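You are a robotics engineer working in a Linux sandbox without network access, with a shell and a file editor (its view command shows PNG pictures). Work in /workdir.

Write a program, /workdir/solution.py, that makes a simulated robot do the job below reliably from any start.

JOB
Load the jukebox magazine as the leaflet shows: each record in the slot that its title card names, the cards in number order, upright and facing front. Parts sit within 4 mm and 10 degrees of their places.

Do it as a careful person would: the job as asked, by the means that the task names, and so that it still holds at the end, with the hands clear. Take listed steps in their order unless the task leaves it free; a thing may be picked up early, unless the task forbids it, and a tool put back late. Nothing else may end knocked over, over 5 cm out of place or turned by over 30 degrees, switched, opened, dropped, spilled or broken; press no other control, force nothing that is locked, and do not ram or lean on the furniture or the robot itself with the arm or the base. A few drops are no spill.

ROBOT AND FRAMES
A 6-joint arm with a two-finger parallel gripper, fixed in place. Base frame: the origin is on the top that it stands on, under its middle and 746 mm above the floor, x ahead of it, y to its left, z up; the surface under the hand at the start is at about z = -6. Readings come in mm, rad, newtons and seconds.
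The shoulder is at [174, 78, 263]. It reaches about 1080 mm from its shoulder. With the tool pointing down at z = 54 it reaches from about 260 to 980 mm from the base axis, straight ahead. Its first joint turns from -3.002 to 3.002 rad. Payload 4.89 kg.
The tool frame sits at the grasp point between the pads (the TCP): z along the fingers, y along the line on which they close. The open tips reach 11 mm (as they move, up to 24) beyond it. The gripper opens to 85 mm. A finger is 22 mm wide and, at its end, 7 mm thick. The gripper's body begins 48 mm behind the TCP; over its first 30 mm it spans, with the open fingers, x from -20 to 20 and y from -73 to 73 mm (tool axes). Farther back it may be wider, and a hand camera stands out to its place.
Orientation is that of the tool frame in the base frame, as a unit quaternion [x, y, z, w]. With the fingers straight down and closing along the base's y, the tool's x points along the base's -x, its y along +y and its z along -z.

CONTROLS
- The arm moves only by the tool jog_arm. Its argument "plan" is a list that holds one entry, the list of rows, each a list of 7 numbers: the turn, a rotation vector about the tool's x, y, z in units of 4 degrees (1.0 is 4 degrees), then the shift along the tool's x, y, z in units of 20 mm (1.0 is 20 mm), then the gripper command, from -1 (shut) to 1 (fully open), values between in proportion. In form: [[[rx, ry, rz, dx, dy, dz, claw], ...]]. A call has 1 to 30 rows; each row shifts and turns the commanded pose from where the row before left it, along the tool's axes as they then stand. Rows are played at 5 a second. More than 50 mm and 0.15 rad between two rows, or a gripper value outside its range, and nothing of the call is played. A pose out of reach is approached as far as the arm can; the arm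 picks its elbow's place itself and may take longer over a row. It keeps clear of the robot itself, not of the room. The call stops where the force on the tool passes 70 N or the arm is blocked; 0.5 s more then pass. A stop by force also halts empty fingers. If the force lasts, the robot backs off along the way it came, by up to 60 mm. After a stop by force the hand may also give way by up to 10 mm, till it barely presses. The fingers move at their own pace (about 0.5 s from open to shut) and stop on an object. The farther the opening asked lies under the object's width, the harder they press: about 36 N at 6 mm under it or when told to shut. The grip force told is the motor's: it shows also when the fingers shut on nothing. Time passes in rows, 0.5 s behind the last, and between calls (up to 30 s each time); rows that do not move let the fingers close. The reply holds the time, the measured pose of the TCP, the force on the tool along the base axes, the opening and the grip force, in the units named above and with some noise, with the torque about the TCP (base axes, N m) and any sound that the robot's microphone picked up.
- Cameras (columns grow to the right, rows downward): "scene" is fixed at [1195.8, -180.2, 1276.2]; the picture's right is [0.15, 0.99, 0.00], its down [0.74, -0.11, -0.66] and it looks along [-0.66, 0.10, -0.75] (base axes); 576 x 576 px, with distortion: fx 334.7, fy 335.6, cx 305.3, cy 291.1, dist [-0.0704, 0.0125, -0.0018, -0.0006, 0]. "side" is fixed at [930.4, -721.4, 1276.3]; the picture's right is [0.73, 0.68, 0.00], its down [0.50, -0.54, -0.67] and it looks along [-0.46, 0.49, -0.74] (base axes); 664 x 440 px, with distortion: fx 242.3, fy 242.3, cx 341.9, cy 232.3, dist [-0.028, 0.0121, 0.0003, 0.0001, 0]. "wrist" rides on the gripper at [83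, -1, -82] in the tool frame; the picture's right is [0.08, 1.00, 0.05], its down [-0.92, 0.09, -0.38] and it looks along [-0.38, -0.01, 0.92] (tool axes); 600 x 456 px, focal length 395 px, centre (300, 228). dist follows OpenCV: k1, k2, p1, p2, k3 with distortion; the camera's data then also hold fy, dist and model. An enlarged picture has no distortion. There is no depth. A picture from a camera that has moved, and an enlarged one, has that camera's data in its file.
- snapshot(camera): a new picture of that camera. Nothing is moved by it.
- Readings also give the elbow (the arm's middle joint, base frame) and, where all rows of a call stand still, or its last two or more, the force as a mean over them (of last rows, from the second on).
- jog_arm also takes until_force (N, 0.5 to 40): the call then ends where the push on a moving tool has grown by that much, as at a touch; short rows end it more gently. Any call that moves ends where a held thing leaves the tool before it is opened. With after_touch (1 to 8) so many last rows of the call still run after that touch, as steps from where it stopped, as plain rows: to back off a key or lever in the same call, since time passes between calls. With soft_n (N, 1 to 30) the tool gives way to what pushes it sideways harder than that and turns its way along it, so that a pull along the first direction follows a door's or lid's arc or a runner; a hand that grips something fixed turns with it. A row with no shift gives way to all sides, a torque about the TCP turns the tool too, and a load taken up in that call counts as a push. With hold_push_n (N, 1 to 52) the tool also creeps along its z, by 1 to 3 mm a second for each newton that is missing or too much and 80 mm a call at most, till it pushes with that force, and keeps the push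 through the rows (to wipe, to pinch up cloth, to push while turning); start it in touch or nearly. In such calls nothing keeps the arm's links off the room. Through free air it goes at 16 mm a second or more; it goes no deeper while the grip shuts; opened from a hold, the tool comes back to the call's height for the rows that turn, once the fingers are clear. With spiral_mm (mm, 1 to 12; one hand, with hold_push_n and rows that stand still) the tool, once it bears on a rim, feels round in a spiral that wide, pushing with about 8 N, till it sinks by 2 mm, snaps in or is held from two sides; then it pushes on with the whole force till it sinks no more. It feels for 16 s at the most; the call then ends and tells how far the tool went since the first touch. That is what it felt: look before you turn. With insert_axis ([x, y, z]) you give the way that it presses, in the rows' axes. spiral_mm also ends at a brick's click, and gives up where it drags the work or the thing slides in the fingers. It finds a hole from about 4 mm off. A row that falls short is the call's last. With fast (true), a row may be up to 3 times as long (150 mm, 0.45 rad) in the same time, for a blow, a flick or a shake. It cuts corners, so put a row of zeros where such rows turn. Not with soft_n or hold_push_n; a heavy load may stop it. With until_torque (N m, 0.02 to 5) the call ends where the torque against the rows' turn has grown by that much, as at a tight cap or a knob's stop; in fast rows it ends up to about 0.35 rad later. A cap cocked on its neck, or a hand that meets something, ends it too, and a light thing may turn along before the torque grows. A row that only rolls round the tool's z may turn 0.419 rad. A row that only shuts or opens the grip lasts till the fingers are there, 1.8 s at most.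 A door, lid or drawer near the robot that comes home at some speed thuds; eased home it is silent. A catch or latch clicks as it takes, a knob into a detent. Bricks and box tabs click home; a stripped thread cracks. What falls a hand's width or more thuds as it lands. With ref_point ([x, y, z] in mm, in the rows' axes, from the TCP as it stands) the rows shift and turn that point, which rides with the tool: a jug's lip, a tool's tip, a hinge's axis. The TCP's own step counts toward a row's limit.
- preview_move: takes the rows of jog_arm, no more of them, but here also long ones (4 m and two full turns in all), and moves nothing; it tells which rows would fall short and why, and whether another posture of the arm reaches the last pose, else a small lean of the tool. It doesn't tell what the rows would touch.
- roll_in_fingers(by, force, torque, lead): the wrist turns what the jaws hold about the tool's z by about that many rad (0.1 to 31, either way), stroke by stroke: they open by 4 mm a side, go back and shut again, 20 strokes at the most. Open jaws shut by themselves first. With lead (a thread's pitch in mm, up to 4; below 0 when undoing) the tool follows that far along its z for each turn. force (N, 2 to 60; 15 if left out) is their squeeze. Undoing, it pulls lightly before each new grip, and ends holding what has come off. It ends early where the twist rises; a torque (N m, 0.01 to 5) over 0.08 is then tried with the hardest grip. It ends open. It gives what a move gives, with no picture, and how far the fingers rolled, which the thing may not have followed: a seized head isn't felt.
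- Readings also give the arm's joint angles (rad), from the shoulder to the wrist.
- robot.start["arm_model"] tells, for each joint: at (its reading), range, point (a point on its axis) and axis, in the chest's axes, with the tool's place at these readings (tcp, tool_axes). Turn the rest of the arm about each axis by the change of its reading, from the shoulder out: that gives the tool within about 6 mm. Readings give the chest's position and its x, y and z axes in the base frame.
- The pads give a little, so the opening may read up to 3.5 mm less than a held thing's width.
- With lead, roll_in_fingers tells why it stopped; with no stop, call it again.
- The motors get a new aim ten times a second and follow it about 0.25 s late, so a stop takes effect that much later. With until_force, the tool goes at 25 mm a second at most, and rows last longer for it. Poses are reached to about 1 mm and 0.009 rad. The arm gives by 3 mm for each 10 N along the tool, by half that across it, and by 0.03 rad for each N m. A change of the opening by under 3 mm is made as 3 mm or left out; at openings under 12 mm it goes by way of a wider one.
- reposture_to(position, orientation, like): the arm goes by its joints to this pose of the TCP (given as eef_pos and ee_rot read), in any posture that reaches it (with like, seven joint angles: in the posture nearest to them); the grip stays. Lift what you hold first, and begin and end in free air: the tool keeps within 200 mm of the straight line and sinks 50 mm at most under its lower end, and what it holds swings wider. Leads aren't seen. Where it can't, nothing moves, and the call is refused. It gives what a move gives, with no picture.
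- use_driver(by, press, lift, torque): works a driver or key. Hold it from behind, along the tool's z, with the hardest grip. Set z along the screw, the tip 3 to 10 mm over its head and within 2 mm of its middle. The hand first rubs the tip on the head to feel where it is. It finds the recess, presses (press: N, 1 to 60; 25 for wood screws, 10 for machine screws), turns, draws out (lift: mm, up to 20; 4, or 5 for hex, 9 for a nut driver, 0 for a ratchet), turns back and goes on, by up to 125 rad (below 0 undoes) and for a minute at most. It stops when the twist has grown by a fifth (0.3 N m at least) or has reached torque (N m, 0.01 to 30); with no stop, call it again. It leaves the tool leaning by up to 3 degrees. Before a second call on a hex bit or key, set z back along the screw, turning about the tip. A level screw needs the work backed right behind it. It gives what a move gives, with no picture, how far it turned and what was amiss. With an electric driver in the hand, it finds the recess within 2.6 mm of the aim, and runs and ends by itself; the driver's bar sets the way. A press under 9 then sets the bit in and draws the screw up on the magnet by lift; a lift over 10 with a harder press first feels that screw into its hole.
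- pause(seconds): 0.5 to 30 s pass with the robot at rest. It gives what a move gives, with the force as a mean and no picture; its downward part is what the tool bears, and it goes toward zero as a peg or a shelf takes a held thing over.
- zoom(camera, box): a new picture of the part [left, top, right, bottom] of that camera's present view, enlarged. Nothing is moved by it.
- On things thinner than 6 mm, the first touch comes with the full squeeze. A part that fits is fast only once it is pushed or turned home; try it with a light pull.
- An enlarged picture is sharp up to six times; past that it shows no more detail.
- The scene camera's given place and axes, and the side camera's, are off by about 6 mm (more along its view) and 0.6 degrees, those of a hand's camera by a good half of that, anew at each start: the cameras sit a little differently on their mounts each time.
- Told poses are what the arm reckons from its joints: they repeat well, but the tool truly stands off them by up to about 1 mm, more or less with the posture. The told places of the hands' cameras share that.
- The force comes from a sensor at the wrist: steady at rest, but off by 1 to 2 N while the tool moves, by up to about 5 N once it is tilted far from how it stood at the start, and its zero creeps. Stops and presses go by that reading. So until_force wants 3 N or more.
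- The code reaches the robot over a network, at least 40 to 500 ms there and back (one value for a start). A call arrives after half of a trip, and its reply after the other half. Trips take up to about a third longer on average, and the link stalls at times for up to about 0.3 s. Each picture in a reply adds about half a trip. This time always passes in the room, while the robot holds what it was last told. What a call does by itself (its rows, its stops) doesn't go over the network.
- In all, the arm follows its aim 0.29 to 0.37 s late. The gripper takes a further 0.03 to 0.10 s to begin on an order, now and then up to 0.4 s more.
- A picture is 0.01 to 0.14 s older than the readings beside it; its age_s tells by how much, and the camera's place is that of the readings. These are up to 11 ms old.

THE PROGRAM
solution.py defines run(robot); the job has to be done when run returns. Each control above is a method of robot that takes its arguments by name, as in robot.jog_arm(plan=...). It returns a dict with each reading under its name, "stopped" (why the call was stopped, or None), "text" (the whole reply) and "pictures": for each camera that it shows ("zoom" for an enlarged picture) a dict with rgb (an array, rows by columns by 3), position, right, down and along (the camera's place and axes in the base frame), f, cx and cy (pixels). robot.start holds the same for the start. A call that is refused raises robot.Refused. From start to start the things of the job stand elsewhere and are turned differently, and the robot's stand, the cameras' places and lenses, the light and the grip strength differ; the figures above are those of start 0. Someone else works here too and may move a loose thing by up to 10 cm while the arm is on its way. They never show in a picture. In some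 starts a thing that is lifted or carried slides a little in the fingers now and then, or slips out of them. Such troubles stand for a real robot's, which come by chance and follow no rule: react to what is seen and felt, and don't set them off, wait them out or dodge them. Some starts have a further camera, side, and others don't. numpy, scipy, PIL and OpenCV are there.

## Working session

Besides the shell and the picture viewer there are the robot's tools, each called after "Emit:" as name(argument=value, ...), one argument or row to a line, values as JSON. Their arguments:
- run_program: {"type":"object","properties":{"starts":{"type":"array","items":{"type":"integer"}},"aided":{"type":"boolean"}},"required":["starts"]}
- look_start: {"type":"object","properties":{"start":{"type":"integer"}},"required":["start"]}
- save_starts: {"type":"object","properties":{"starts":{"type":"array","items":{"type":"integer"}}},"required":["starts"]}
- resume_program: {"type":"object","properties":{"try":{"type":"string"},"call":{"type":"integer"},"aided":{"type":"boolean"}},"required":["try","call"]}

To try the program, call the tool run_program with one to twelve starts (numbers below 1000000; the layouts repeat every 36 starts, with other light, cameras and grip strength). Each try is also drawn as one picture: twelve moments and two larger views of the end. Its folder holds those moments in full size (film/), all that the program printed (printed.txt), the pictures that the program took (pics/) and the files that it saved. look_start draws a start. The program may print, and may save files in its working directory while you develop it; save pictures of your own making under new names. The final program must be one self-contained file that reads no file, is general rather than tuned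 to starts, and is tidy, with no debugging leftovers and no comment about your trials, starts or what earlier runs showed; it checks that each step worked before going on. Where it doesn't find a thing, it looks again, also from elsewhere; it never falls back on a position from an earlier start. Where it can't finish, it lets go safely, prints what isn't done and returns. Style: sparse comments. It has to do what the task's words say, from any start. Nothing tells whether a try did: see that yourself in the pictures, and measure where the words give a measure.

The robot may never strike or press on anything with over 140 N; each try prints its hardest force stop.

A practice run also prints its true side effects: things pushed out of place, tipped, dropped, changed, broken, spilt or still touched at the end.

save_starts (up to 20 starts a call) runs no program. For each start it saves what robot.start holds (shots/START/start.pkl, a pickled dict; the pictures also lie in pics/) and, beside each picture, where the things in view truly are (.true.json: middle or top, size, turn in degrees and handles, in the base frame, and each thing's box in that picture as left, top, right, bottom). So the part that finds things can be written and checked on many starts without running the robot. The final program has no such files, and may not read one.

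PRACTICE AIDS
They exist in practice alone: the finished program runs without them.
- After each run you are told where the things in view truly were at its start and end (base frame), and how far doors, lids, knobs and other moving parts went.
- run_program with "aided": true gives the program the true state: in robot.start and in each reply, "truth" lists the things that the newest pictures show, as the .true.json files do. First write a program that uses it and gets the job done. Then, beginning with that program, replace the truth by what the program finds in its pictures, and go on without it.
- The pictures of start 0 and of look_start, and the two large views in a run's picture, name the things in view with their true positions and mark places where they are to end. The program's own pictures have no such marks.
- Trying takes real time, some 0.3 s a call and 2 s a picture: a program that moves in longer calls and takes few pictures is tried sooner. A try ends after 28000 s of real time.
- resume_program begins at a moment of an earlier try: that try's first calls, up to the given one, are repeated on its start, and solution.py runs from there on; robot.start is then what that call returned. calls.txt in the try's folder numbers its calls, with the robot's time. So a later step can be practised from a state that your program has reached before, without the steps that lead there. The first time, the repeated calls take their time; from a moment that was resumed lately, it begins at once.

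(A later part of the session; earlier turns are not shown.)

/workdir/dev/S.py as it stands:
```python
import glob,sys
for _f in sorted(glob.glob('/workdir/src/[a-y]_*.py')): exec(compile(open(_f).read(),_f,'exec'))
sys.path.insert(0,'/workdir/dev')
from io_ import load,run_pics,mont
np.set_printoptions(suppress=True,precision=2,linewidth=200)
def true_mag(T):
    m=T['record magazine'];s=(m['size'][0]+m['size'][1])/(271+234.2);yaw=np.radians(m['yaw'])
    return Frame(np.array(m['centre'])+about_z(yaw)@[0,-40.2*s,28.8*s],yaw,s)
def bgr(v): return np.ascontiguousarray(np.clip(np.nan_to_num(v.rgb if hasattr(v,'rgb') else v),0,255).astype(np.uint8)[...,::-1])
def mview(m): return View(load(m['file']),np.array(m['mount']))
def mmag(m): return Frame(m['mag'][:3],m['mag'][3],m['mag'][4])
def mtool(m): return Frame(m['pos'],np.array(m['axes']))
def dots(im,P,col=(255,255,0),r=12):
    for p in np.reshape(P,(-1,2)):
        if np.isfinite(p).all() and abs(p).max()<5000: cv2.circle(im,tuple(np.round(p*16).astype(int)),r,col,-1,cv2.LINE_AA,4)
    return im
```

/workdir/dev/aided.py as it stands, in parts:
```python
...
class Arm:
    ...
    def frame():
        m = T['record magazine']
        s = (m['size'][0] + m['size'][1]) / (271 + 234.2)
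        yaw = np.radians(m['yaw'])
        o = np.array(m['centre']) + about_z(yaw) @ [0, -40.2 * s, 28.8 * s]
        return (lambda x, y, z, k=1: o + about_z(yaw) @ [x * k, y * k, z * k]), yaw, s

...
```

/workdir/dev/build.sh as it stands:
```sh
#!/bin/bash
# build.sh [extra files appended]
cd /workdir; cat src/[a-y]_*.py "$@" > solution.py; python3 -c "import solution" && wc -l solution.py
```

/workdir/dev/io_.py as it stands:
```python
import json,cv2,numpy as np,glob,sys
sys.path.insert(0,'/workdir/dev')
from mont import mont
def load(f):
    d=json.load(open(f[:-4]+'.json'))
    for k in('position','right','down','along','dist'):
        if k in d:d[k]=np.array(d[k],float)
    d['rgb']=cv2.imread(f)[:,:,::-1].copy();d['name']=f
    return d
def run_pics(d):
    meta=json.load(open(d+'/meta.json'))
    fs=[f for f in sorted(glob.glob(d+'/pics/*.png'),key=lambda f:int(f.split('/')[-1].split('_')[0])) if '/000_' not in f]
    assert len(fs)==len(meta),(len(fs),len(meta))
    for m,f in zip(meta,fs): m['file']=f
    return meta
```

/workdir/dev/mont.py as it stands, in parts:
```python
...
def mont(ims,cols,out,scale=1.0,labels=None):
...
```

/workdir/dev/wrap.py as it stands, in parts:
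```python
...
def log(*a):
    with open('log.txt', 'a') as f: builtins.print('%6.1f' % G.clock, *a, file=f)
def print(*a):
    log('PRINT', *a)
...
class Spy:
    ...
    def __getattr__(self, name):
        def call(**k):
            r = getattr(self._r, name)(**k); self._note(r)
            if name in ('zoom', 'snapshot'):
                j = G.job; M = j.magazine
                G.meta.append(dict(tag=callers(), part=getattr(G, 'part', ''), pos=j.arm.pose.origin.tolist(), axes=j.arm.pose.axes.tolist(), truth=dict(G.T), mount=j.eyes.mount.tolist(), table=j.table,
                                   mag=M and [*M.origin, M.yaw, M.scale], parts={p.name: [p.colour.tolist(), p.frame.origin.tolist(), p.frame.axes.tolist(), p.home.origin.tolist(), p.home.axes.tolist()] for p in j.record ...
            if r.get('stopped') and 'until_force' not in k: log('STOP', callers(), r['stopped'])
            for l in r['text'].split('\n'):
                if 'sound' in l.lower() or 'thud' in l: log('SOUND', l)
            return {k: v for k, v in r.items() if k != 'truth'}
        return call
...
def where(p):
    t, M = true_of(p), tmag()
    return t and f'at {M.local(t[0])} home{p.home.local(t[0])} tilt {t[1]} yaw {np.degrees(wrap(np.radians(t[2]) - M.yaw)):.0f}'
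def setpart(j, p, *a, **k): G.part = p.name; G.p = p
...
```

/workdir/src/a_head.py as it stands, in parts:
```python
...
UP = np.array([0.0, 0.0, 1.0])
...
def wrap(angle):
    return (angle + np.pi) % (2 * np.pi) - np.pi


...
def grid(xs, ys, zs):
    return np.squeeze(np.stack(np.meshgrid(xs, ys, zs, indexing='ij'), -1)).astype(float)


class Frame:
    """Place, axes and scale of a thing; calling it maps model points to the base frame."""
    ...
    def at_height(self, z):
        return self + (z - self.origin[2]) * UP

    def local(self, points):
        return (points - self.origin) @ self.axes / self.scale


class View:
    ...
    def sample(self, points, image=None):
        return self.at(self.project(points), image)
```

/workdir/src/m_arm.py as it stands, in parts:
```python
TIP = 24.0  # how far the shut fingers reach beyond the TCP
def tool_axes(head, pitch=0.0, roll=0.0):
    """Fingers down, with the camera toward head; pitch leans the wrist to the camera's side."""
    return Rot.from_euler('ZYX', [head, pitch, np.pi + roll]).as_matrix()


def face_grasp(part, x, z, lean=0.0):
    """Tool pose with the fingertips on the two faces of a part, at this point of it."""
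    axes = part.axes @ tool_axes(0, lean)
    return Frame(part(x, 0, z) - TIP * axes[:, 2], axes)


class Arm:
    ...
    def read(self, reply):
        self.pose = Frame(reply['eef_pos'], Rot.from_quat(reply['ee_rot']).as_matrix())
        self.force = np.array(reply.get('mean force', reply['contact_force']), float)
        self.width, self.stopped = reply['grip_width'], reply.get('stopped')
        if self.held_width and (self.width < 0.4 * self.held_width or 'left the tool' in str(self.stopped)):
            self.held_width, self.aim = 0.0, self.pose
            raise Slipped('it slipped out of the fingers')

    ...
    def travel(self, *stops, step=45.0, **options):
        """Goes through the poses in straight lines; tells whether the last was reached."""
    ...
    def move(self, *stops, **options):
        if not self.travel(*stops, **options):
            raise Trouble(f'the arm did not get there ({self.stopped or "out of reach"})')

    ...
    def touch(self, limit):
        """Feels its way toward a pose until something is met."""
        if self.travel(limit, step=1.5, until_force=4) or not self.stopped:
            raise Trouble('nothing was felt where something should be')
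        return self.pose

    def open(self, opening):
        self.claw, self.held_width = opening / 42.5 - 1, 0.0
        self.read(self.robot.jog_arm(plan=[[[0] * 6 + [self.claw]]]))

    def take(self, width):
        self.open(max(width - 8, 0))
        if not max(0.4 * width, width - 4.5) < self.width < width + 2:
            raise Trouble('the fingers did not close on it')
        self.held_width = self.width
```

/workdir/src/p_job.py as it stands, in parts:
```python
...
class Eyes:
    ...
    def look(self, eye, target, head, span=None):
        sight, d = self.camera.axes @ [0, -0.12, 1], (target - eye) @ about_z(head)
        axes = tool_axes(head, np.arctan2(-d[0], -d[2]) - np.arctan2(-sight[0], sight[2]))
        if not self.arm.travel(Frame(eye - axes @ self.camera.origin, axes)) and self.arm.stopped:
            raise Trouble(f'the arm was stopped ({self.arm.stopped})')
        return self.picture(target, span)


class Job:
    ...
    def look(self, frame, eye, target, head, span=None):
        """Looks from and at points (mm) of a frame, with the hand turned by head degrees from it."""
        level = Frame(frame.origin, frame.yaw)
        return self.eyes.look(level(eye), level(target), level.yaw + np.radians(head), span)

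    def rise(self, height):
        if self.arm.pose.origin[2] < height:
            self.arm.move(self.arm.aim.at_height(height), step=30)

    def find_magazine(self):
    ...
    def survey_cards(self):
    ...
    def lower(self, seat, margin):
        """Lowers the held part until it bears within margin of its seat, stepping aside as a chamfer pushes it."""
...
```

```bash
cd /workdir && for s in 21 5; do grep -v -E 'found|refit|guess|took' runs/012_start$s/log.txt | sed -E "s/'name': '[a-z ]*', //; s/, 'foot_top_z.*//; s/'//g; s/\.0//g" | cut -c1-170; done
```

```text
  44.9 calib [-0.8 -0.4  0.8] s 155 [ 4.  -1.  -0.3] [ 0.2 -0.4  0.3] rms 08 table -7.5 [-9, 59]
  70.4 off 0 inhand [ 0.2 -0.4 29.2] tilt 4 [84, 3, 40]
  88.3 off 13.3 inhand [-12.9  -0.8  29.7] tilt 0 [84, 3, 40]
 106 off -13.3 inhand [14.4 -0.7 30.4] tilt 0 [84, 3, 40]
 124.8 off -20 inhand [21.2 -0.8 30.9] tilt 1 [84, 3, 40]
 143.5 off 27 inhand [-27.9  -0.7  30.5] tilt 0 [84, 3, 40]
 161.6 off 2 inhand [-1.3 -0.3 31.3] tilt 0 [84, 3, 40]
 178.2 {centre: [713, 59, -7], size: [84, 3, 40], yaw: 115, tilt: 90
 188.5 touch [-0.   0.5  0.2] [ 0.  -0.1  0.7]
 191 closed 40 409422858116152 [-0.4 -1.8  2.8] {centre: [713, 60, -7], size: [84, 3, 40], yaw: 114, tilt: 90
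 195.4 lifted 40 inhand [ 7.8  0.5 43.7] tilt 90 {centre: [713, 60, 72], size: [84, 3, 40], yaw: 114, tilt: 90
 200.3 turned 40 inhand [ 9.8 -0.2 43.9] tilt 89 {centre: [725, 34, 59], size: [84, 3, 40], yaw: 29, tilt: 89
 205.9 TROUBLE nothing was felt where something should be
 207.8 {centre: [774, 92, -7], size: [84, 3, 40], yaw: 119, tilt: 90
 218.7 touch [0.3 0.2 0.7] [ 0.2 -0.1  0.2]
 220.9 closed 40 409422858116152 [2.2 1.1 4.5] {centre: [774, 92, -7], size: [84, 3, 40], yaw: 120, tilt: 90
 225.2 lifted 40 inhand [10.5 -0.4 40.4] tilt 90 {centre: [774, 92, 71], size: [84, 3, 40], yaw: 120, tilt: 90
 230 turned 40 inhand [12.5 -0.9 41.3] tilt 89 {centre: [788, 66, 59], size: [84, 3, 40], yaw: -149, tilt: 89
 235.7 TROUBLE nothing was felt where something should be
 237.6 {centre: [753, -52, -7], size: [84, 3, 40], yaw: 116, tilt: 90
 249.4 touch [1.2 1.5 0.7] [ 0.  -0.1 -0.3]
 251.6 closed 40 409422858116152 [0.2 0.1 1.4] {centre: [753, -52, -7], size: [84, 3, 40], yaw: 116, tilt: 90
 256 lifted 40 inhand [ 6.2 -1.  43.1] tilt 90 {centre: [753, -53, 71], size: [84, 3, 40], yaw: 116, tilt: 90
 260.7 turned 40 inhand [ 8.4 -1.2 43.8] tilt 90 {centre: [764, -79, 60], size: [84, 3, 40], yaw: 162, tilt: 90
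 266.4 TROUBLE nothing was felt where something should be
 268.3 FINAL red card False true [174.7 -69.1 -38.6] tilt 102 yaw -44
 268.3 FINAL yellow card False true [  12.4 -104.7  137. ] tilt 89 yaw 108
 268.3 FINAL green card False true [-157.5 -122.4  -50.9] tilt 90 yaw 0
 268.3 FINAL blue card False true [ 410.5 -219.6 -725.8] tilt 90 yaw 91
 268.3 FINAL orange card False true [  39.8 -166.7  -27. ] tilt 90 yaw 1
 268.3 FINAL purple card False true [-158.1 -150.4  -27. ] tilt 90 yaw -1
  48.9 calib [-0.3  0.4 -0.3] s 0.977 [-1.3  2.8 -5. ] [ 0.3 -0.3  0.2] rms 07 table -2.2 [-2, 60]
  75 off 0 inhand [ 0.7 -0.2 26.3] tilt 4 [78, 3, 37]
  93.2 off 13.3 inhand [-12.5   0.4  25.7] tilt 0 [78, 3, 37]
 111.7 off -13.3 inhand [13.  -0.3 26.2] tilt 0 [78, 3, 37]
 131.4 off -10 inhand [10.2  0.2 24.4] tilt 0 [78, 3, 37]
 150.7 off -2 inhand [ 2.5 -0.9 25.4] tilt 0 [78, 3, 37]
 169.7 off 17 inhand [-16.3   0.4  25.5] tilt 1 [78, 3, 37]
 187.2 {centre: [605, 109, 0], size: [78, 3, 37], yaw: 132, tilt: 90
 197.7 touch [ 0.  -0.2  0.5] [-0.8  0.   0.3]
 200.3 closed 37.2 37.12162694505794 [-1.6  0.5  3.1] {centre: [605, 109, 0], size: [78, 3, 37], yaw: 131, tilt: 90
 204.9 lifted 37.2 inhand [ 6.5  0.3 42. ] tilt 90 {centre: [605, 109, 78], size: [78, 3, 37], yaw: 131, tilt: 90
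 210 turned 37.2 inhand [ 7.4  0.6 42.5] tilt 90 {centre: [623, 89, 62], size: [78, 3, 37], yaw: -8, tilt: 90
 215.9 TROUBLE nothing was felt where something should be
 218.1 {centre: [659, 158, 0], size: [78, 3, 37], yaw: 134, tilt: 90
 229.2 touch [ 0.8 -1.2  0.5] [ 0.  -0.4  0.1]
 231.6 closed 37.2 37.12162694505794 [ 1.  -1.8  2.3] {centre: [659, 159, 0], size: [78, 3, 37], yaw: 134, tilt: 90
 236.2 lifted 37.2 inhand [11.7  0.4 39.5] tilt 90 {centre: [658, 159, 78], size: [78, 3, 37], yaw: 134, tilt: 90
 241.3 turned 36.8 inhand [10.9  0.3 40.4] tilt 90 {centre: [677, 139, 61], size: [78, 3, 37], yaw: 100, tilt: 90
 247.2 TROUBLE nothing was felt where something should be
 249.2 {centre: [671, 22, 0], size: [78, 3, 37], yaw: 132, tilt: 90
 260.9 touch [ 0.5 -1.2  0.5] [-0.4  0.5 -0.4]
 263.3 closed 37.2 37.12162694505794 [ 0.7 -1.2  2.4] {centre: [670, 23, 0], size: [78, 3, 37], yaw: 132, tilt: 90
 267.9 lifted 37.2 inhand [ 8.7  0.1 43.5] tilt 90 {centre: [670, 23, 78], size: [78, 3, 37], yaw: 132, tilt: 90
 273 turned 36.8 inhand [ 7.6 -0.1 44. ] tilt 90 {centre: [688, 2, 61], size: [78, 3, 37], yaw: 106, tilt: 90
 278.9 TROUBLE nothing was felt where something should be
 280.9 FINAL red card False true [ 54.7 -91.9 -46.3] tilt 91 yaw 121
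 280.9 FINAL yellow card False true [  11.9 -104.9  147. ] tilt 90 yaw -29
 280.9 FINAL green card False true [-160.2 -119.9  -50.4] tilt 90 yaw -0
 280.9 FINAL blue card False true [ 399.9 -147.2  -26.5] tilt 90 yaw 8
 280.9 FINAL orange card False true [  33.9 -164.   -26.5] tilt 90 yaw -2
 280.9 FINAL purple card False true [-159.3 -153.6  -26.5] tilt 90 yaw -1
```

```bash
cd /workdir/dev && cat > t5.py <<'EOF'
from S import *
ims=[];b=[]
for d in ['012_start21','012_start5']:
    ms=[m for m in run_pics('/workdir/runs/'+d) if m['tag']=='_run']
    for m in ms[:6]:
        v=mview(m);T=mtool(m)
        im=bgr(v.sample(T(grid(np.arange(70,-60,-.25),np.arange(-11,11,.2),8))));im[::8,55]=(255,255,0);ims.append(im)
    b+=[cv2.resize(bgr(mview(m)),(330,251)) for m in ms[6:10]]
cv2.imwrite('m1.png',np.vstack([np.hstack(ims),np.hstack(b[:4]),np.hstack(b[4:])]))
EOF
python3 t5.py
```

```text
(no output)
```

View /workdir/dev/m1.png

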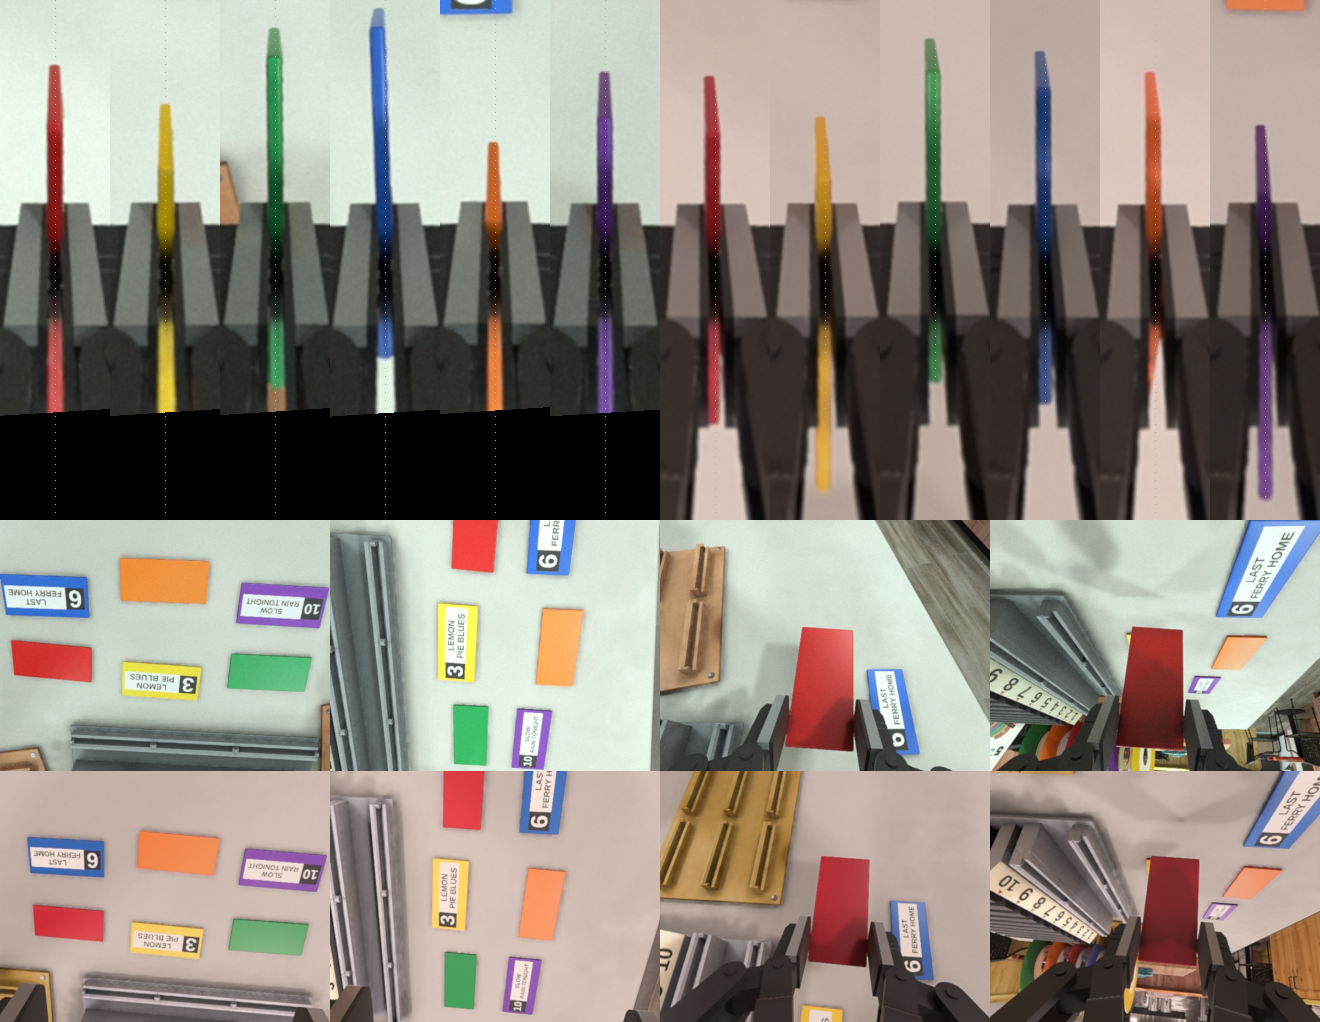

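```bash
cd /workdir/dev && cat > t6.py <<'EOF'
from S import *
import pickle
A=pickle.load(open('truths.pkl','rb'));ims=[]
for k,T in A.items():
    p=pickle.load(open(f'/workdir/shots/{k}/start.pkl','rb'))['pictures']['scene']
    C=[t for n,t in T.items() if n.endswith('card')]
    H=Frame(np.mean([t['centre'] for t in C],0)-26*UP,np.radians(C[0]['yaw']))
    P=H(grid(np.arange(-800,450,5.),np.arange(450,-500,-5.),0)).transpose(1,0,2)
    R=np.array([p['right'],p['down'],p['along']]);d=(P-p['position'])@R.T
    uv=cv2.projectPoints(d.reshape(-1,3),np.zeros(3),np.zeros(3),np.array([[p['f'],0,p['cx']],[0,p.get('fy',p['f']),p['cy']],[0,0,1]]),np.array(p.get('dist',[0]*5),float))[0].reshape(P.shape[0],P.shape[1],2).astype(np.float32)
    im=cv2.remap(np.ascontiguousarray(p['rgb'][...,::-1]),uv,None,cv2.INTER_LINEAR)
    cv2.circle(im,(160,(450+190)//5),3,(0,0,255),-1)
    b=H.local(np.array([60,0,0.]));cv2.circle(im,(int((b[0]+800)/5),int((450-b[1])/5)),4,(0,255,0),-1)
    ims.append(im)
mont(ims,6,'m1.png',1,list(A))
EOF
python3 t6.py
```

```text
(no output)
```

View /workdir/dev/m1.png

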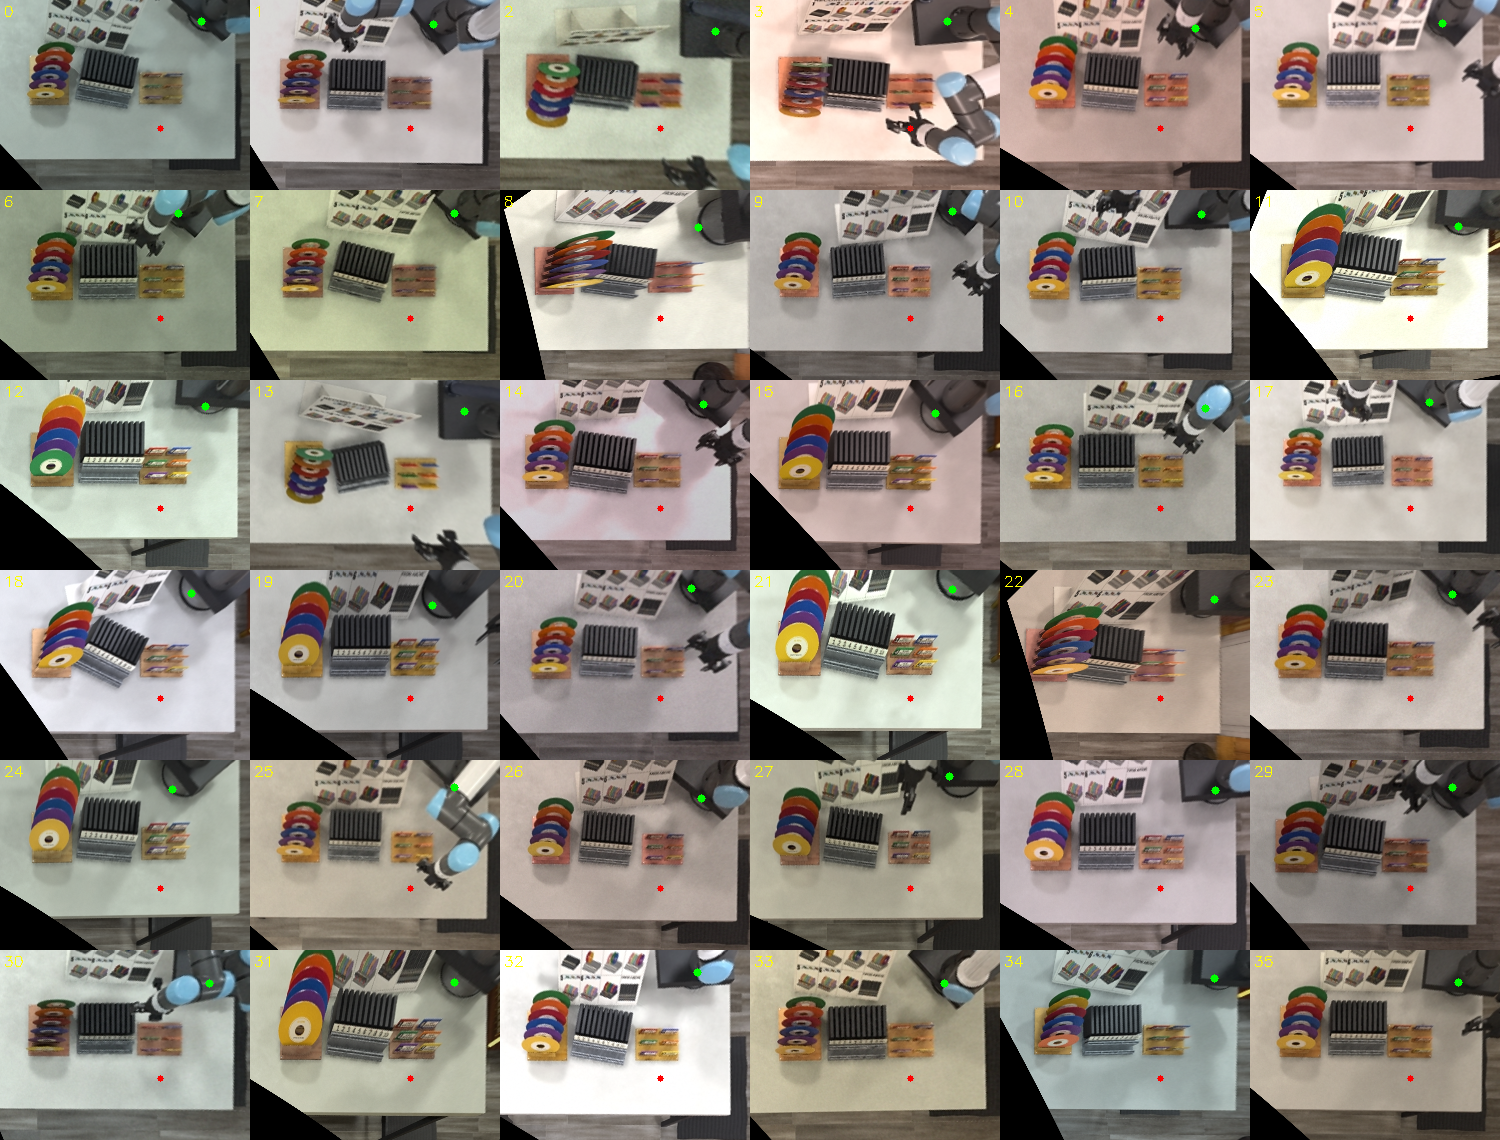

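```bash
cd /workdir && cat > dev/expB.py <<'EOF'

def _run(robot):
    j = Job(robot); a = j.arm
    j.find_magazine(); j.survey_cards()
    M = j.magazine; s = M.scale
    H = Frame(np.mean([c.frame.origin for c in j.cards], 0), j.cards[0].frame.yaw, s)
    log('homes', *[H.local(c.frame.origin)[:2] for c in j.cards], (H.origin[2] - j.table) / s)
    rng = np.random.default_rng(int(M.origin[0] * 10))
    for k, card in enumerate(j.cards):
        setpart(j, card)
        try:
            g = face_grasp(card.frame, 13.3, 19 - 16 / s, -0.16)
            a.open(20); a.move(g.at_height(200), g + 25 * UP); a.move(g, step=5, until_force=8); a.take(3)
            a.move(g + 24 * UP, step=8)
            if rng.random() < 0.75: p = g + H.axes @ [rng.uniform(-10, 10), rng.uniform(-70, 0), 48]
            else: p = Frame(M(rng.uniform(-80, 80), rng.uniform(-90, -26), 60), tool_axes(M.yaw, -0.16))
            a.move(g.at_height(p.origin[2]), p, step=30)
            a.open(30)
        except Trouble as e: log('TROUBLE', e)
        here = Frame(a.pose.at_height(j.table).origin, H.yaw)
        j.rise(250); a.open(85)
        for eye, head in (((-90, -60, 400), -70), ((0, -170, 370), -90), ((130, -60, 390), -45)): j.look(here, eye, (0, 0, 0), head, 330)
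        log(card.name, where(card))
        if k == 0 and s > 1.03:
            a.open(0)
            for name, f, x, y in (('plate', card.home, 0, -27), ('back', card.home, 0, 8), ('front', card.home, 0, -8), ('mid', M, 0, -46), ('lip', M, 0, -81), ('side', M, 141, -46)):
                p = Frame(f(x, y, 0), tool_axes(f.yaw)).at_height(j.table + TIP)
                try:
                    a.move(p + 120 * UP, p + 32 * UP, step=30); log(name, (a.touch(p + -4 * UP).origin[2] - p.origin[2]) / s)
                except Trouble as e: log('TROUBLE', e)
                a.move(p + 120 * UP)
EOF
dev/build.sh dev/wrap.py dev/expB.py
```

```text
935 solution.py
```

Emit:
run_program(
  starts=[3,44,13,11,32,58],
  aided=true,
)

```text
start 3: the program ran to its end; ended at 247 s after 157 calls; force stops 1, the hardest at 80 N; side effects: none; picture: runs/013_start3/film.png
truly, at the start (base frame, mm): red record middle [278.0, -755.0, 103.0], turned 85.0 degrees; red title card middle [321.0, -268.0, 23.0], turned 85.0 degrees; yellow record middle [404.0, -798.0, 103.0], turned 85.0 degrees; yellow title card middle [448.0, -167.0, 23.0], turned 85.0 degrees; green record middle [194.0, -727.0, 103.0], turned 85.0 degrees; green title card middle [380.0, -273.0, 23.0], turned 85.0 degrees; blue record middle [320.0, -769.0, 103.0], turned 85.0 degrees; blue title card middle [330.0, -157.0, 23.0], turned 85.0 degrees; orange record middle [362.0, -784.0, 103.0], turned -95.0 degrees; orange title card middle [389.0, -162.0, 23.0], turned 85.0 degrees; purple record middle [236.0, -741.0, 103.0], turned -95.0 degrees; purple title card middle [439.0, -278.0, 23.0], turned 85.0 degrees; record magazine middle [327.0, -493.0, 28.0], turned 80.0 degrees
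truly, at the end (base frame, mm): red record middle [278.0, -755.0, 103.0], turned 85.0 degrees; red title card middle [336.0, -268.0, 10.0], turned 88.0 degrees; yellow record middle [404.0, -798.0, 103.0], turned 85.0 degrees; yellow title card middle [467.0, -179.0, 6.0], turned 90.0 degrees; green record middle [194.0, -727.0, 103.0], turned 85.0 degrees; green title card middle [506.0, -473.0, -4.0], turned 104.0 degrees; blue record middle [320.0, -769.0, 103.0], turned 85.0 degrees; blue title card middle [362.0, -152.0, 10.0], turned 90.0 degrees; orange record middle [362.0, -784.0, 103.0], turned -95.0 degrees; orange title card middle [474.0, -172.0, 7.0], turned 78.0 degrees; purple record middle [236.0, -741.0, 103.0], turned -95.0 degrees; purple title card middle [541.0, -283.0, -4.0], turned 99.0 degrees

start 44: the program ran to its end; ended at 186 s after 114 calls; force stops 0; side effects: none; picture: runs/013_start44/film.png
truly, at the start (base frame, mm): red record middle [809.0, 156.0, 88.0], turned 176.0 degrees; red title card middle [313.0, 193.0, 19.0], turned 176.0 degrees; yellow record middle [843.0, 265.0, 88.0], turned 176.0 degrees; yellow title card middle [223.0, 301.0, 19.0], turned 176.0 degrees; green record middle [786.0, 83.0, 88.0], turned 176.0 degrees; green title card middle [316.0, 244.0, 19.0], turned 176.0 degrees; blue record middle [820.0, 192.0, 88.0], turned 176.0 degrees; blue title card middle [217.0, 199.0, 19.0], turned 176.0 degrees; orange record middle [797.0, 119.0, 88.0], turned 176.0 degrees; orange title card middle [220.0, 250.0, 19.0], turned 176.0 degrees; purple record middle [832.0, 228.0, 88.0], turned 176.0 degrees; purple title card middle [319.0, 295.0, 19.0], turned 176.0 degrees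; magazine leaflet middle [571.0, -129.0, 128.0], turned 171.0 degrees; record magazine middle [548.0, 207.0, 24.0], turned 168.0 degrees
truly, at the end (base frame, mm): red record middle [809.0, 156.0, 88.0], turned 176.0 degrees; red title card middle [316.0, 219.0, 1.0], turned 175.0 degrees; yellow record middle [843.0, 265.0, 88.0], turned 176.0 degrees; yellow title card middle [225.0, 342.0, 3.0], turned 141.0 degrees; green record middle [786.0, 83.0, 88.0], turned 176.0 degrees; green title card middle [316.0, 244.0, 19.0], turned 176.0 degrees; blue record middle [820.0, 192.0, 88.0], turned 176.0 degrees; blue title card middle [217.0, 199.0, 19.0], turned 176.0 degrees; orange record middle [797.0, 119.0, 88.0], turned 176.0 degrees; orange title card middle [220.0, 250.0, 19.0], turned 176.0 degrees; purple record middle [832.0, 228.0, 88.0], turned 176.0 degrees; purple title card middle [319.0, 295.0, 19.0], turned 176.0 degrees

start 13: the program ran to its end; ended at 241 s after 139 calls; force stops 0; side effects: none; picture: runs/013_start13/film.png
truly, at the start (base frame, mm): red record middle [285.0, -823.0, 90.0], turned 89.0 degrees; red title card middle [298.0, -326.0, 20.0], turned 89.0 degrees; yellow record middle [397.0, -852.0, 90.0], turned 89.0 degrees; yellow title card middle [402.0, -230.0, 20.0], turned 89.0 degrees; green record middle [210.0, -803.0, 90.0], turned 89.0 degrees; green title card middle [350.0, -327.0, 20.0], turned 89.0 degrees; blue record middle [322.0, -832.0, 90.0], turned 89.0 degrees; blue title card middle [299.0, -229.0, 20.0], turned 89.0 degrees; orange record middle [247.0, -813.0, 90.0], turned 89.0 degrees; orange title card middle [351.0, -229.0, 20.0], turned 89.0 degrees; purple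 record middle [359.0, -842.0, 90.0], turned 89.0 degrees; purple title card middle [401.0, -328.0, 20.0], turned 89.0 degrees; record magazine middle [314.0, -555.0, 25.0], turned 101.0 degrees
truly, at the end (base frame, mm): red record middle [285.0, -823.0, 90.0], turned 89.0 degrees; red title card middle [322.0, -323.0, 15.0], turned 59.0 degrees; yellow record middle [397.0, -852.0, 90.0], turned 89.0 degrees; yellow title card middle [432.0, -215.0, 1.0], turned 89.0 degrees; green record middle [210.0, -803.0, 90.0], turned 89.0 degrees; green title card middle [507.0, -368.0, -4.0], turned -36.0 degrees; blue record middle [322.0, -832.0, 90.0], turned 89.0 degrees; blue title card middle [465.0, -549.0, -4.0], turned 89.0 degrees; orange record middle [247.0, -813.0, 90.0], turned 89.0 degrees; orange title card middle [376.0, -190.0, 18.0], turned 89.0 degrees; purple record middle [359.0, -842.0, 90.0], turned 89.0 degrees; purple title card middle [456.0, -325.0, -2.0], turned 89.0 degrees

start 11: the program ran to its end; ended at 263 s after 155 calls; force stops 1, the hardest at 243 N; side effects: none; picture: runs/013_start11/film.png
truly, at the start (base frame, mm): red record middle [348.0, -759.0, 105.0], turned 96.0 degrees; red title card middle [298.0, -272.0, 26.0], turned 96.0 degrees; yellow record middle [480.0, -777.0, 105.0], turned 96.0 degrees; yellow title card middle [402.0, -149.0, 26.0], turned 96.0 degrees; green record middle [261.0, -747.0, 105.0], turned 96.0 degrees; green title card middle [356.0, -266.0, 26.0], turned 96.0 degrees; blue record middle [393.0, -765.0, 105.0], turned 96.0 degrees; blue title card middle [286.0, -162.0, 26.0], turned 96.0 degrees; orange record middle [304.0, -753.0, 105.0], turned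 96.0 degrees; orange title card middle [344.0, -156.0, 26.0], turned 96.0 degrees; purple record middle [436.0, -771.0, 105.0], turned 96.0 degrees; purple title card middle [415.0, -260.0, 26.0], turned 96.0 degrees; record magazine middle [351.0, -490.0, 31.0], turned 87.0 degrees
truly, at the end (base frame, mm): red record middle [348.0, -759.0, 105.0], turned 96.0 degrees; red title card middle [301.0, -271.0, 26.0], turned 96.0 degrees; yellow record middle [480.0, -777.0, 105.0], turned 96.0 degrees; yellow title card middle [511.0, -118.0, -1.0], turned 61.0 degrees; green record middle [261.0, -747.0, 105.0], turned 96.0 degrees; green title card middle [389.0, -300.0, 5.0], turned 97.0 degrees; blue record middle [393.0, -765.0, 105.0], turned 96.0 degrees; blue title card middle [314.0, -153.0, 5.0], turned 96.0 degrees; orange record middle [304.0, -753.0, 105.0], turned 96.0 degrees; orange title card middle [368.0, -165.0, 11.0], turned 98.0 degrees; purple record middle [436.0, -771.0, 105.0], turned 96.0 degrees; purple title card middle [448.0, -262.0, 3.0], turned 96.0 degrees; record magazine middle [351.0, -490.0, 31.0], turned 87.0 degrees

start 32: the program ran to its end; ended at 207 s after 136 calls; force stops 0; side effects: none; picture: runs/013_start32/film.png
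truly, at the start (base frame, mm): red record middle [289.0, -750.0, 96.0], turned 86.0 degrees; red title card middle [327.0, -258.0, 22.0], turned 86.0 degrees; yellow record middle [405.0, -787.0, 96.0], turned 86.0 degrees; yellow title card middle [444.0, -162.0, 22.0], turned 86.0 degrees; green record middle [211.0, -724.0, 96.0], turned 86.0 degrees; green title card middle [382.0, -262.0, 22.0], turned 86.0 degrees; blue record middle [328.0, -762.0, 96.0], turned 86.0 degrees; blue title card middle [334.0, -154.0, 22.0], turned 86.0 degrees; orange record middle [250.0, -737.0, 96.0], turned 86.0 degrees; orange title card middle [389.0, -158.0, 22.0], turned 86.0 degrees; purple record middle [366.0, -775.0, 96.0], turned 86.0 degrees; purple title card middle [437.0, -265.0, 22.0], turned 86.0 degrees; magazine leaflet middle [80.0, -489.0, 118.0], turned 86.0 degrees
truly, at the end (base frame, mm): red record middle [289.0, -750.0, 96.0], turned 86.0 degrees; red title card middle [343.0, -263.0, 10.0], turned 91.0 degrees; yellow record middle [405.0, -787.0, 96.0], turned 86.0 degrees; yellow title card middle [504.0, -171.0, -3.0], turned 83.0 degrees; green record middle [211.0, -724.0, 96.0], turned 86.0 degrees; green title card middle [458.0, -230.0, 11.0], turned -149.0 degrees; blue record middle [328.0, -762.0, 96.0], turned 86.0 degrees; blue title card middle [420.0, -166.0, 10.0], turned 86.0 degrees; orange record middle [250.0, -737.0, 96.0], turned 86.0 degrees; orange title card middle [364.0, -142.0, 3.0], turned 86.0 degrees; purple record middle [366.0, -775.0, 96.0], turned 86.0 degrees; purple title card middle [557.0, -182.0, -2.0], turned -135.0 degrees; record magazine middle [335.0, -489.0, 27.0], turned 76.0 degrees

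start 58: the program ran to its end; ended at 283 s after 158 calls; force stops 0; side effects: none; picture: runs/013_start58/film.png
truly, at the start (base frame, mm): red record middle [303.0, -816.0, 104.0], turned 90.0 degrees; red title card middle [307.0, -326.0, 25.0], turned 90.0 degrees; yellow record middle [429.0, -848.0, 104.0], turned 90.0 degrees; yellow title card middle [423.0, -217.0, 25.0], turned 90.0 degrees; green record middle [219.0, -795.0, 104.0], turned 90.0 degrees; green title card middle [365.0, -326.0, 25.0], turned 90.0 degrees; blue record middle [346.0, -827.0, 104.0], turned 90.0 degrees; blue title card middle [307.0, -216.0, 25.0], turned 90.0 degrees; orange record middle [261.0, -806.0, 104.0], turned 90.0 degrees; orange title card middle [365.0, -217.0, 25.0], turned 90.0 degrees; purple record middle [388.0, -837.0, 104.0], turned 90.0 degrees; purple title card middle [423.0, -327.0, 25.0], turned 90.0 degrees; magazine leaflet middle [66.0, -580.0, 125.0], turned 90.0 degrees; record magazine middle [331.0, -550.0, 30.0], turned 84.0 degrees
truly, at the end (base frame, mm): red record middle [303.0, -816.0, 104.0], turned 90.0 degrees; red title card middle [337.0, -327.0, 5.0], turned 90.0 degrees; yellow record middle [429.0, -848.0, 104.0], turned 90.0 degrees; yellow title card middle [484.0, -224.0, -2.0], turned 90.0 degrees; green record middle [219.0, -795.0, 104.0], turned 90.0 degrees; green title card middle [411.0, -588.0, 23.0], turned 85.0 degrees; blue record middle [346.0, -827.0, 104.0], turned 90.0 degrees; blue title card middle [277.0, -252.0, 4.0], turned 92.0 degrees; orange record middle [261.0, -806.0, 104.0], turned 90.0 degrees; orange title card middle [403.0, -222.0, 13.0], turned 90.0 degrees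; purple record middle [388.0, -837.0, 104.0], turned 90.0 degrees; purple title card middle [429.0, -328.0, 33.0], turned 90.0 degrees; record magazine middle [331.0, -550.0, 30.0], turned 84.0 degrees
```

```bash
cd /workdir && for d in runs/013_*; do echo $d; grep -v -E 'found|refit|guess|took|FINAL' $d/log.txt | cut -c8-150 | sed -E 's/ +/ /g'; done
```

```text
runs/013_start11
calib [ 0.9 0.4 -2. ] s 1.069 [-1.4 -1.5 8.6] [-0.1 0.2 -0.5] rms 0.09 table -4.9 [-3.0, 65.0]
homes [-52.2 55. ] [ 52.3 -54.9] [-52. -0.3] [51.7 55.4] [52.1 0.2] [-51.8 -55.4] 27.524281172070193
STOP _run/move/travel stopped in row 3: the held thing left the tool; the commanded pose is now the measured one
TROUBLE it slipped out of the fingers
orange card at [310.8 59.5 -33. ] home[104.3 -55.3 1.4] tilt 0 yaw 8
plate 6.640930225570533
back 23.47709136081978
STOP _run/move/travel stopped in row 4: the force on the tool passed its limit at 243 N (the readings are from after the stop); the commanded p
TROUBLE the arm did not get there (stopped in row 4: the force on the tool passed its limit at 243 N (the readings are from after the stop); th
mid 6.07972485439556
lip 11.224107423499495
side 6.17325908292472
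yellow card at [352.6 -94.6 -58.1] home[ 17.4 -104.9 -23.2] tilt 90 yaw -27
green card at [178.4 12.1 -52.5] home[-34.4 -27.3 -18. ] tilt 90 yaw 9
blue card at [312.4 87.5 -52.5] home[ 6.2 -28.4 -18. ] tilt 90 yaw 8
orange card at [303.3 36.8 -46.9] home[-11. -22. -12.4] tilt 74 yaw 10
purple card at [216. -41.4 -54.4] home[ -5.5 -30.8 -20.2] tilt 76 yaw 8
runs/013_start13
calib [-0.9 0.6 -0.9] s 0.938 [ 1.1 2.1 -3.8] [ 0.2 0.1 -0.3] rms 0.07 table -5.5 [-5.0, 55.0]
homes [-52.1 54.9] [ 52.1 -54.8] [-52. -0.2] [51.9 55.1] [52. 0.2] [-52. -55.2] 26.79169003376404
red card at [249.3 4.5 -26.2] home[ 9.5 -4.5 8. ] tilt 2 yaw -12
yellow card at [ 330.9 -150.5 -53.8] home[ 17.2 -30.5 -20. ] tilt 76 yaw -12
green card at [ 156.7 -197.2 -59.1] home[ -40.5 -166.8 -25.1] tilt 90 yaw -137
blue card at [ -23.8 -118.4 -59.1] home[-339. -179.7 -25.5] tilt 90 yaw -12
orange card at [368.2 -97.2 -35.7] home[ 43. -25.6 -1.7] tilt 0 yaw -12
purple card at [ 211.5 -153.7 -57. ] home[ 4.3 -57.6 -23.7] tilt 89 yaw -12
runs/013_start3
calib [-1.8 0.7 -0.1] s 1.073 [3. 2.4 0.2] [ 0.4 -0. 0.2] rms 0.10 table -6.0 [-6.0, 63.0]
homes [-52.3 54.7] [ 52.3 -54.7] [-52.1 -0.4] [51.9 55.6] [52. 0.3] [-51.8 -55.5] 26.764694521268776
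red card at [201.5 59.1 -34.8] home[ -4.4 -24.7 -1.4] tilt 1 yaw 6
STOP _run/move/travel stopped in row 10: the force on the tool passed its limit at 80 N (the readings are from after the stop); the commanded p
TROUBLE the arm did not get there (stopped in row 10: the force on the tool passed its limit at 80 N (the readings are from after the stop); th
back 23.38276201159663
front 20.3085343367652
mid 21.799068966986496
lip 11.644801798603899
side 6.14845534966286
yellow card at [310.7 -24.3 -43.2] home[ -7.7 -8.7 -10.1] tilt 60 yaw 9
green card at [ 48.9 -119.7 -58. ] home[-173.8 -134. -24.1] tilt 90 yaw 25
blue card at [317.2 66.7 -45. ] home[ 7.5 -28.8 -11.4] tilt 111 yaw 11
orange card at [318.2 -38.9 -47.8] home[ -2. -79.1 -14.7] tilt 64 yaw -1
purple card at [ 228.4 -119.1 -58. ] home[ 5.1 -95. -25.6] tilt 90 yaw 20
runs/013_start32
calib [ 0.1 0. -0.5] s 0.997 [3.2 0.9 3.5] [-0.1 -0.1 -0. ] rms 0.10 table -5.1 [-5.0, 59.0]
homes [-52.2 54.8] [ 52.3 -54.9] [-52.2 -0.3] [52. 55.3] [52.2 0.2] [-52. -55.2] 26.380224363166743
orange card at [334.5 66.8 -33.3] home[104.3 -54.9 0.4] tilt 0 yaw 10
yellow card at [349.3 -48. -58.3] home[ -4.8 -60.8 -24.8] tilt 90 yaw 7
green card at [238.6 4.1 -35.3] home[ -0.9 -45.9 -1.4] tilt 0 yaw 9
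blue card at [338. 35.7 -45.3] home[ -1.8 -86.6 -11.4] tilt 68 yaw 10
orange card at [344. 94.9 -52.3] home[ 14. 26.1 -18. ] tilt 90 yaw 10
TROUBLE the fingers did not close on it
purple card at [ 351.3 -102.1 -57.3] home[ 92.6 -114.6 -23.9] tilt 90 yaw 149
runs/013_start44
calib [ 0.6 0.1 -1. ] s 0.931 [ 0.3 -2.5 0.4] [0.4 0.1 0.3] rms 0.11 table -6.4 [-6.0, 53.0]
homes [-52. 54.9] [ 52. -54.9] [-52. -0.1] [52. 55.] [52. 0.1] [-52. -55.1] 26.860651648685884
red card at [246.7 78.7 -53. ] home[ -1.4 -27.1 -18.9] tilt 90 yaw 7
yellow card at [369.6 -30.6 -50.9] home[ -0. -43.2 -17. ] tilt 104 yaw -27
TROUBLE the arm did not get there (out of reach)
green card at [252.2 52.4 -33.7] home[0.2 1.1 0.2] tilt 0 yaw 8
TROUBLE the arm did not get there (out of reach)
blue card at [346.5 121.6 -33.7] home[-0.5 0.6 0.7] tilt 0 yaw 8
TROUBLE the arm did not get there (out of reach)
orange card at [354.6 67.2 -33.7] home[-0.5 0.6 0.6] tilt 0 yaw 8
TROUBLE the arm did not get there (out of reach)
purple card at [260.3 -1.9 -33.7] home[0.2 1.2 0.1] tilt 0 yaw 8
runs/013_start58
calib [-0.2 -0.3 -0.4] s 1.056 [ 1.6 -0.7 -1. ] [-0.1 -0.1 -0.5] rms 0.07 table -3.7 [-3.0, 64.0]
homes [-52.5 54.6] [ 52.5 -54.7] [-52.2 -0.4] [51.8 55.4] [52.2 0.4] [-51.9 -55.4] 26.393364179342186
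red card at [209.4 59. -51.9] home[ -1.3 -28.8 -18.4] tilt 90 yaw 7
plate 9.18940433763218
back 20.08405896472188
front 15.063044223541413
mid 30.69450521023533
lip 11.557807517434291
side 6.157848267485486
yellow card at [321.9 -67.4 -58.5] home[ -7.7 -57.6 -25.1] tilt 90 yaw 7
green card at [-26.8 -38.8 -34.9] home[-248.1 -46.4 -0.1] tilt 0 yaw 2
blue card at [273.1 123.3 -52.8] home[-34.8 28.2 -19.1] tilt 105 yaw 9
orange card at [314.9 8.6 -44.3] home[ -6.1 -36. -10.7] tilt 64 yaw 7
purple card at [218.5 -27.3 -25.5] home[-1.9 -6. 8.3] tilt 2 yaw 7
```

```bash
cd /workdir && sed -n '1,2p;70,74p' runs/013_start44/calls.txt | cut -c1-200; cd dev; cat > t5.py <<'EOF'
from S import *
import pickle
for m in run_pics('/workdir/runs/013_start44')[5:]:
    T=mtool(m);W=T(0,0,-242)
    print(m['tag'][-12:],T.origin,np.degrees(Rot.from_matrix(T.axes*[1,-1,-1]).as_euler('ZYX')).round(),'W r %.0f z %.0f'%(np.hypot(W[0]-60,W[1]),W[2]))
print(pickle.load(open('/workdir/shots/8/start.pkl','rb'))['arm_model'])
EOF
python3 t5.py
```

```text
1 1.8 s jog_arm
2 7.4 s jog_arm
70 128.2 s jog_arm
71 129.5 s pause
72 129.9 s zoom
73 131.9 s jog_arm
74 133.2 s pause
survey_cards [307.6 403.8 268.2] [83. 17. -0.] W r 539 z 500
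survey_cards [222.8 341.4 266.2] [127.  11.  -0.] W r 402 z 503
survey_cards [300.3 373.3 257.1] [82. 17.  0.] W r 510 z 488
_run [412.6 206.5 291.9] [107. -18.   0.] W r 398 z 522
_run [307.2 287.9 288.6] [87.  3. -0.] W r 390 z 530
_run [232.2 211.3 300.3] [132.  -3.   0.] W r 271 z 542
_run [316.5 308.1 291.4] [107. -18.  -0.] W r 365 z 522
_run [212.5 390.6 288.6] [87.  3. -0.] W r 432 z 530
_run [175.9 353.3 293.8] [108.   0.  -0.] W r 373 z 536
_run [181.3 353.1 293.6] [109.  -0.   0.] W r 373 z 536
_run [177.5 433.5 288.8] [87.  3.  0.] W r 461 z 531
_run [120.1 375.4 297. ] [120.  -1.  -0.] W r 377 z 539
_run [120.1 375.4 296.9] [120.  -1.  -0.] W r 377 z 539
_run [120.2 456.4 288.8] [87.  3.  0.] W r 473 z 530
_run [ 48.9 384.8 300.2] [129.  -2.  -0.] W r 377 z 542
_run [ 55.1 379.9 296.1] [130.  -2.  -0.] W r 372 z 538
_run [ 54.6 461.6 289.3] [86.  3.  0.] W r 475 z 531
_run [ -9.4 397.2 298.2] [124.  -2.   0.] W r 397 z 540
_run [  1.6 394.6 296.4] [125.  -3.   0.] W r 389 z 538
_run [ -1.6 475.8 288.1] [87.  3. -0.] W r 494 z 530
_run [-75.9 401.3 299.7] [130.  -2.   0.] W r 414 z 541
{'at': [-0.79447, -0.2693, 0.0, 2.02982, 1.75964, 1.57167, -0.79465], 'range': [[-2.96706, 2.96706], [-1.65806, 1.95477], [0.0, 0.0], [0.03491, 2.86234], [-1.15192, 4.76475], [-2.96706, 2.96706], [-3.05433, 3.05433]], 'point': [[60.0, 0.0, 0.0], [158.5, 96.7, 0.0], [158.5, 96.7, 0.0], [-14.3, 85.6, 409.7], [255.5, -189.0, 335.8], [346.1, -100.1, 335.8], [416.0, -171.4, 235.7]], 'axis': [[0.0, 0.0, 1.0], [0.7134, 0.7007, 0.0], [0.0, 0.0, 0.0], [0.7134, 0.7007, 0.0], [-0.7134, -0.7007, 0.0], [-0.7007, 0.7134, 0.0009], [-0.0013, 0.0001, -1.0]], 'slides': [False, False, False, False, False, False, False], 'tcp': [415.9, -171.4, 93.7], 'tool_axes': [[-1.0, -0.0003, 0.0013], [-0.0003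, 1.0, 0.0001], [-0.0013, 0.0001, -1.0]]}
```

```bash
cd /workdir && python3 - <<'EOF'
s=open('dev/wrap.py').read()
s=s.replace("""                if 'sound' in l.lower() or 'thud' in l: log('SOUND', l)
""","""                if name == 'jog_arm' and not l.startswith(('clock', 'eef', 'ee_', 'contact_force:', 'ft_', 'grip_', 'joint', 'elbow', 'chest', 'mean f', 'stop')) and 'as much as was asked' not in l: log('NOTE', l)
""")
open('dev/wrap.py','w').write(s)
EOF
cat > dev/expC.py <<'EOF'

def _run(robot):
    j = Job(robot); a = j.arm; D = np.radians
    j.rise(420)
    def go(p, h, t):
        r = a.travel(Frame(p, tool_axes(D(h), D(t)))); log(r, a.pose.origin, np.degrees(a.pose.yaw), robot.pause(seconds=0.5)['joint angles'])
    go([500, 200, 420], 87, 0)
    go([212.5, 390.6, 288.6], 87, 3)
    go([130, 310, 300], 132, -3)
    go([303, 245, 200], 176, -9)
    go([320, 300, 200], 176, -9)
    for t in (0, -9, -18, -27):
        go([205, 200, 200], 176, t)
        go([205, 200, 75], 176, t)
        go([205, 200, 200], 176, t)
EOF
dev/build.sh dev/wrap.py dev/expC.py
```

```text
919 solution.py
```

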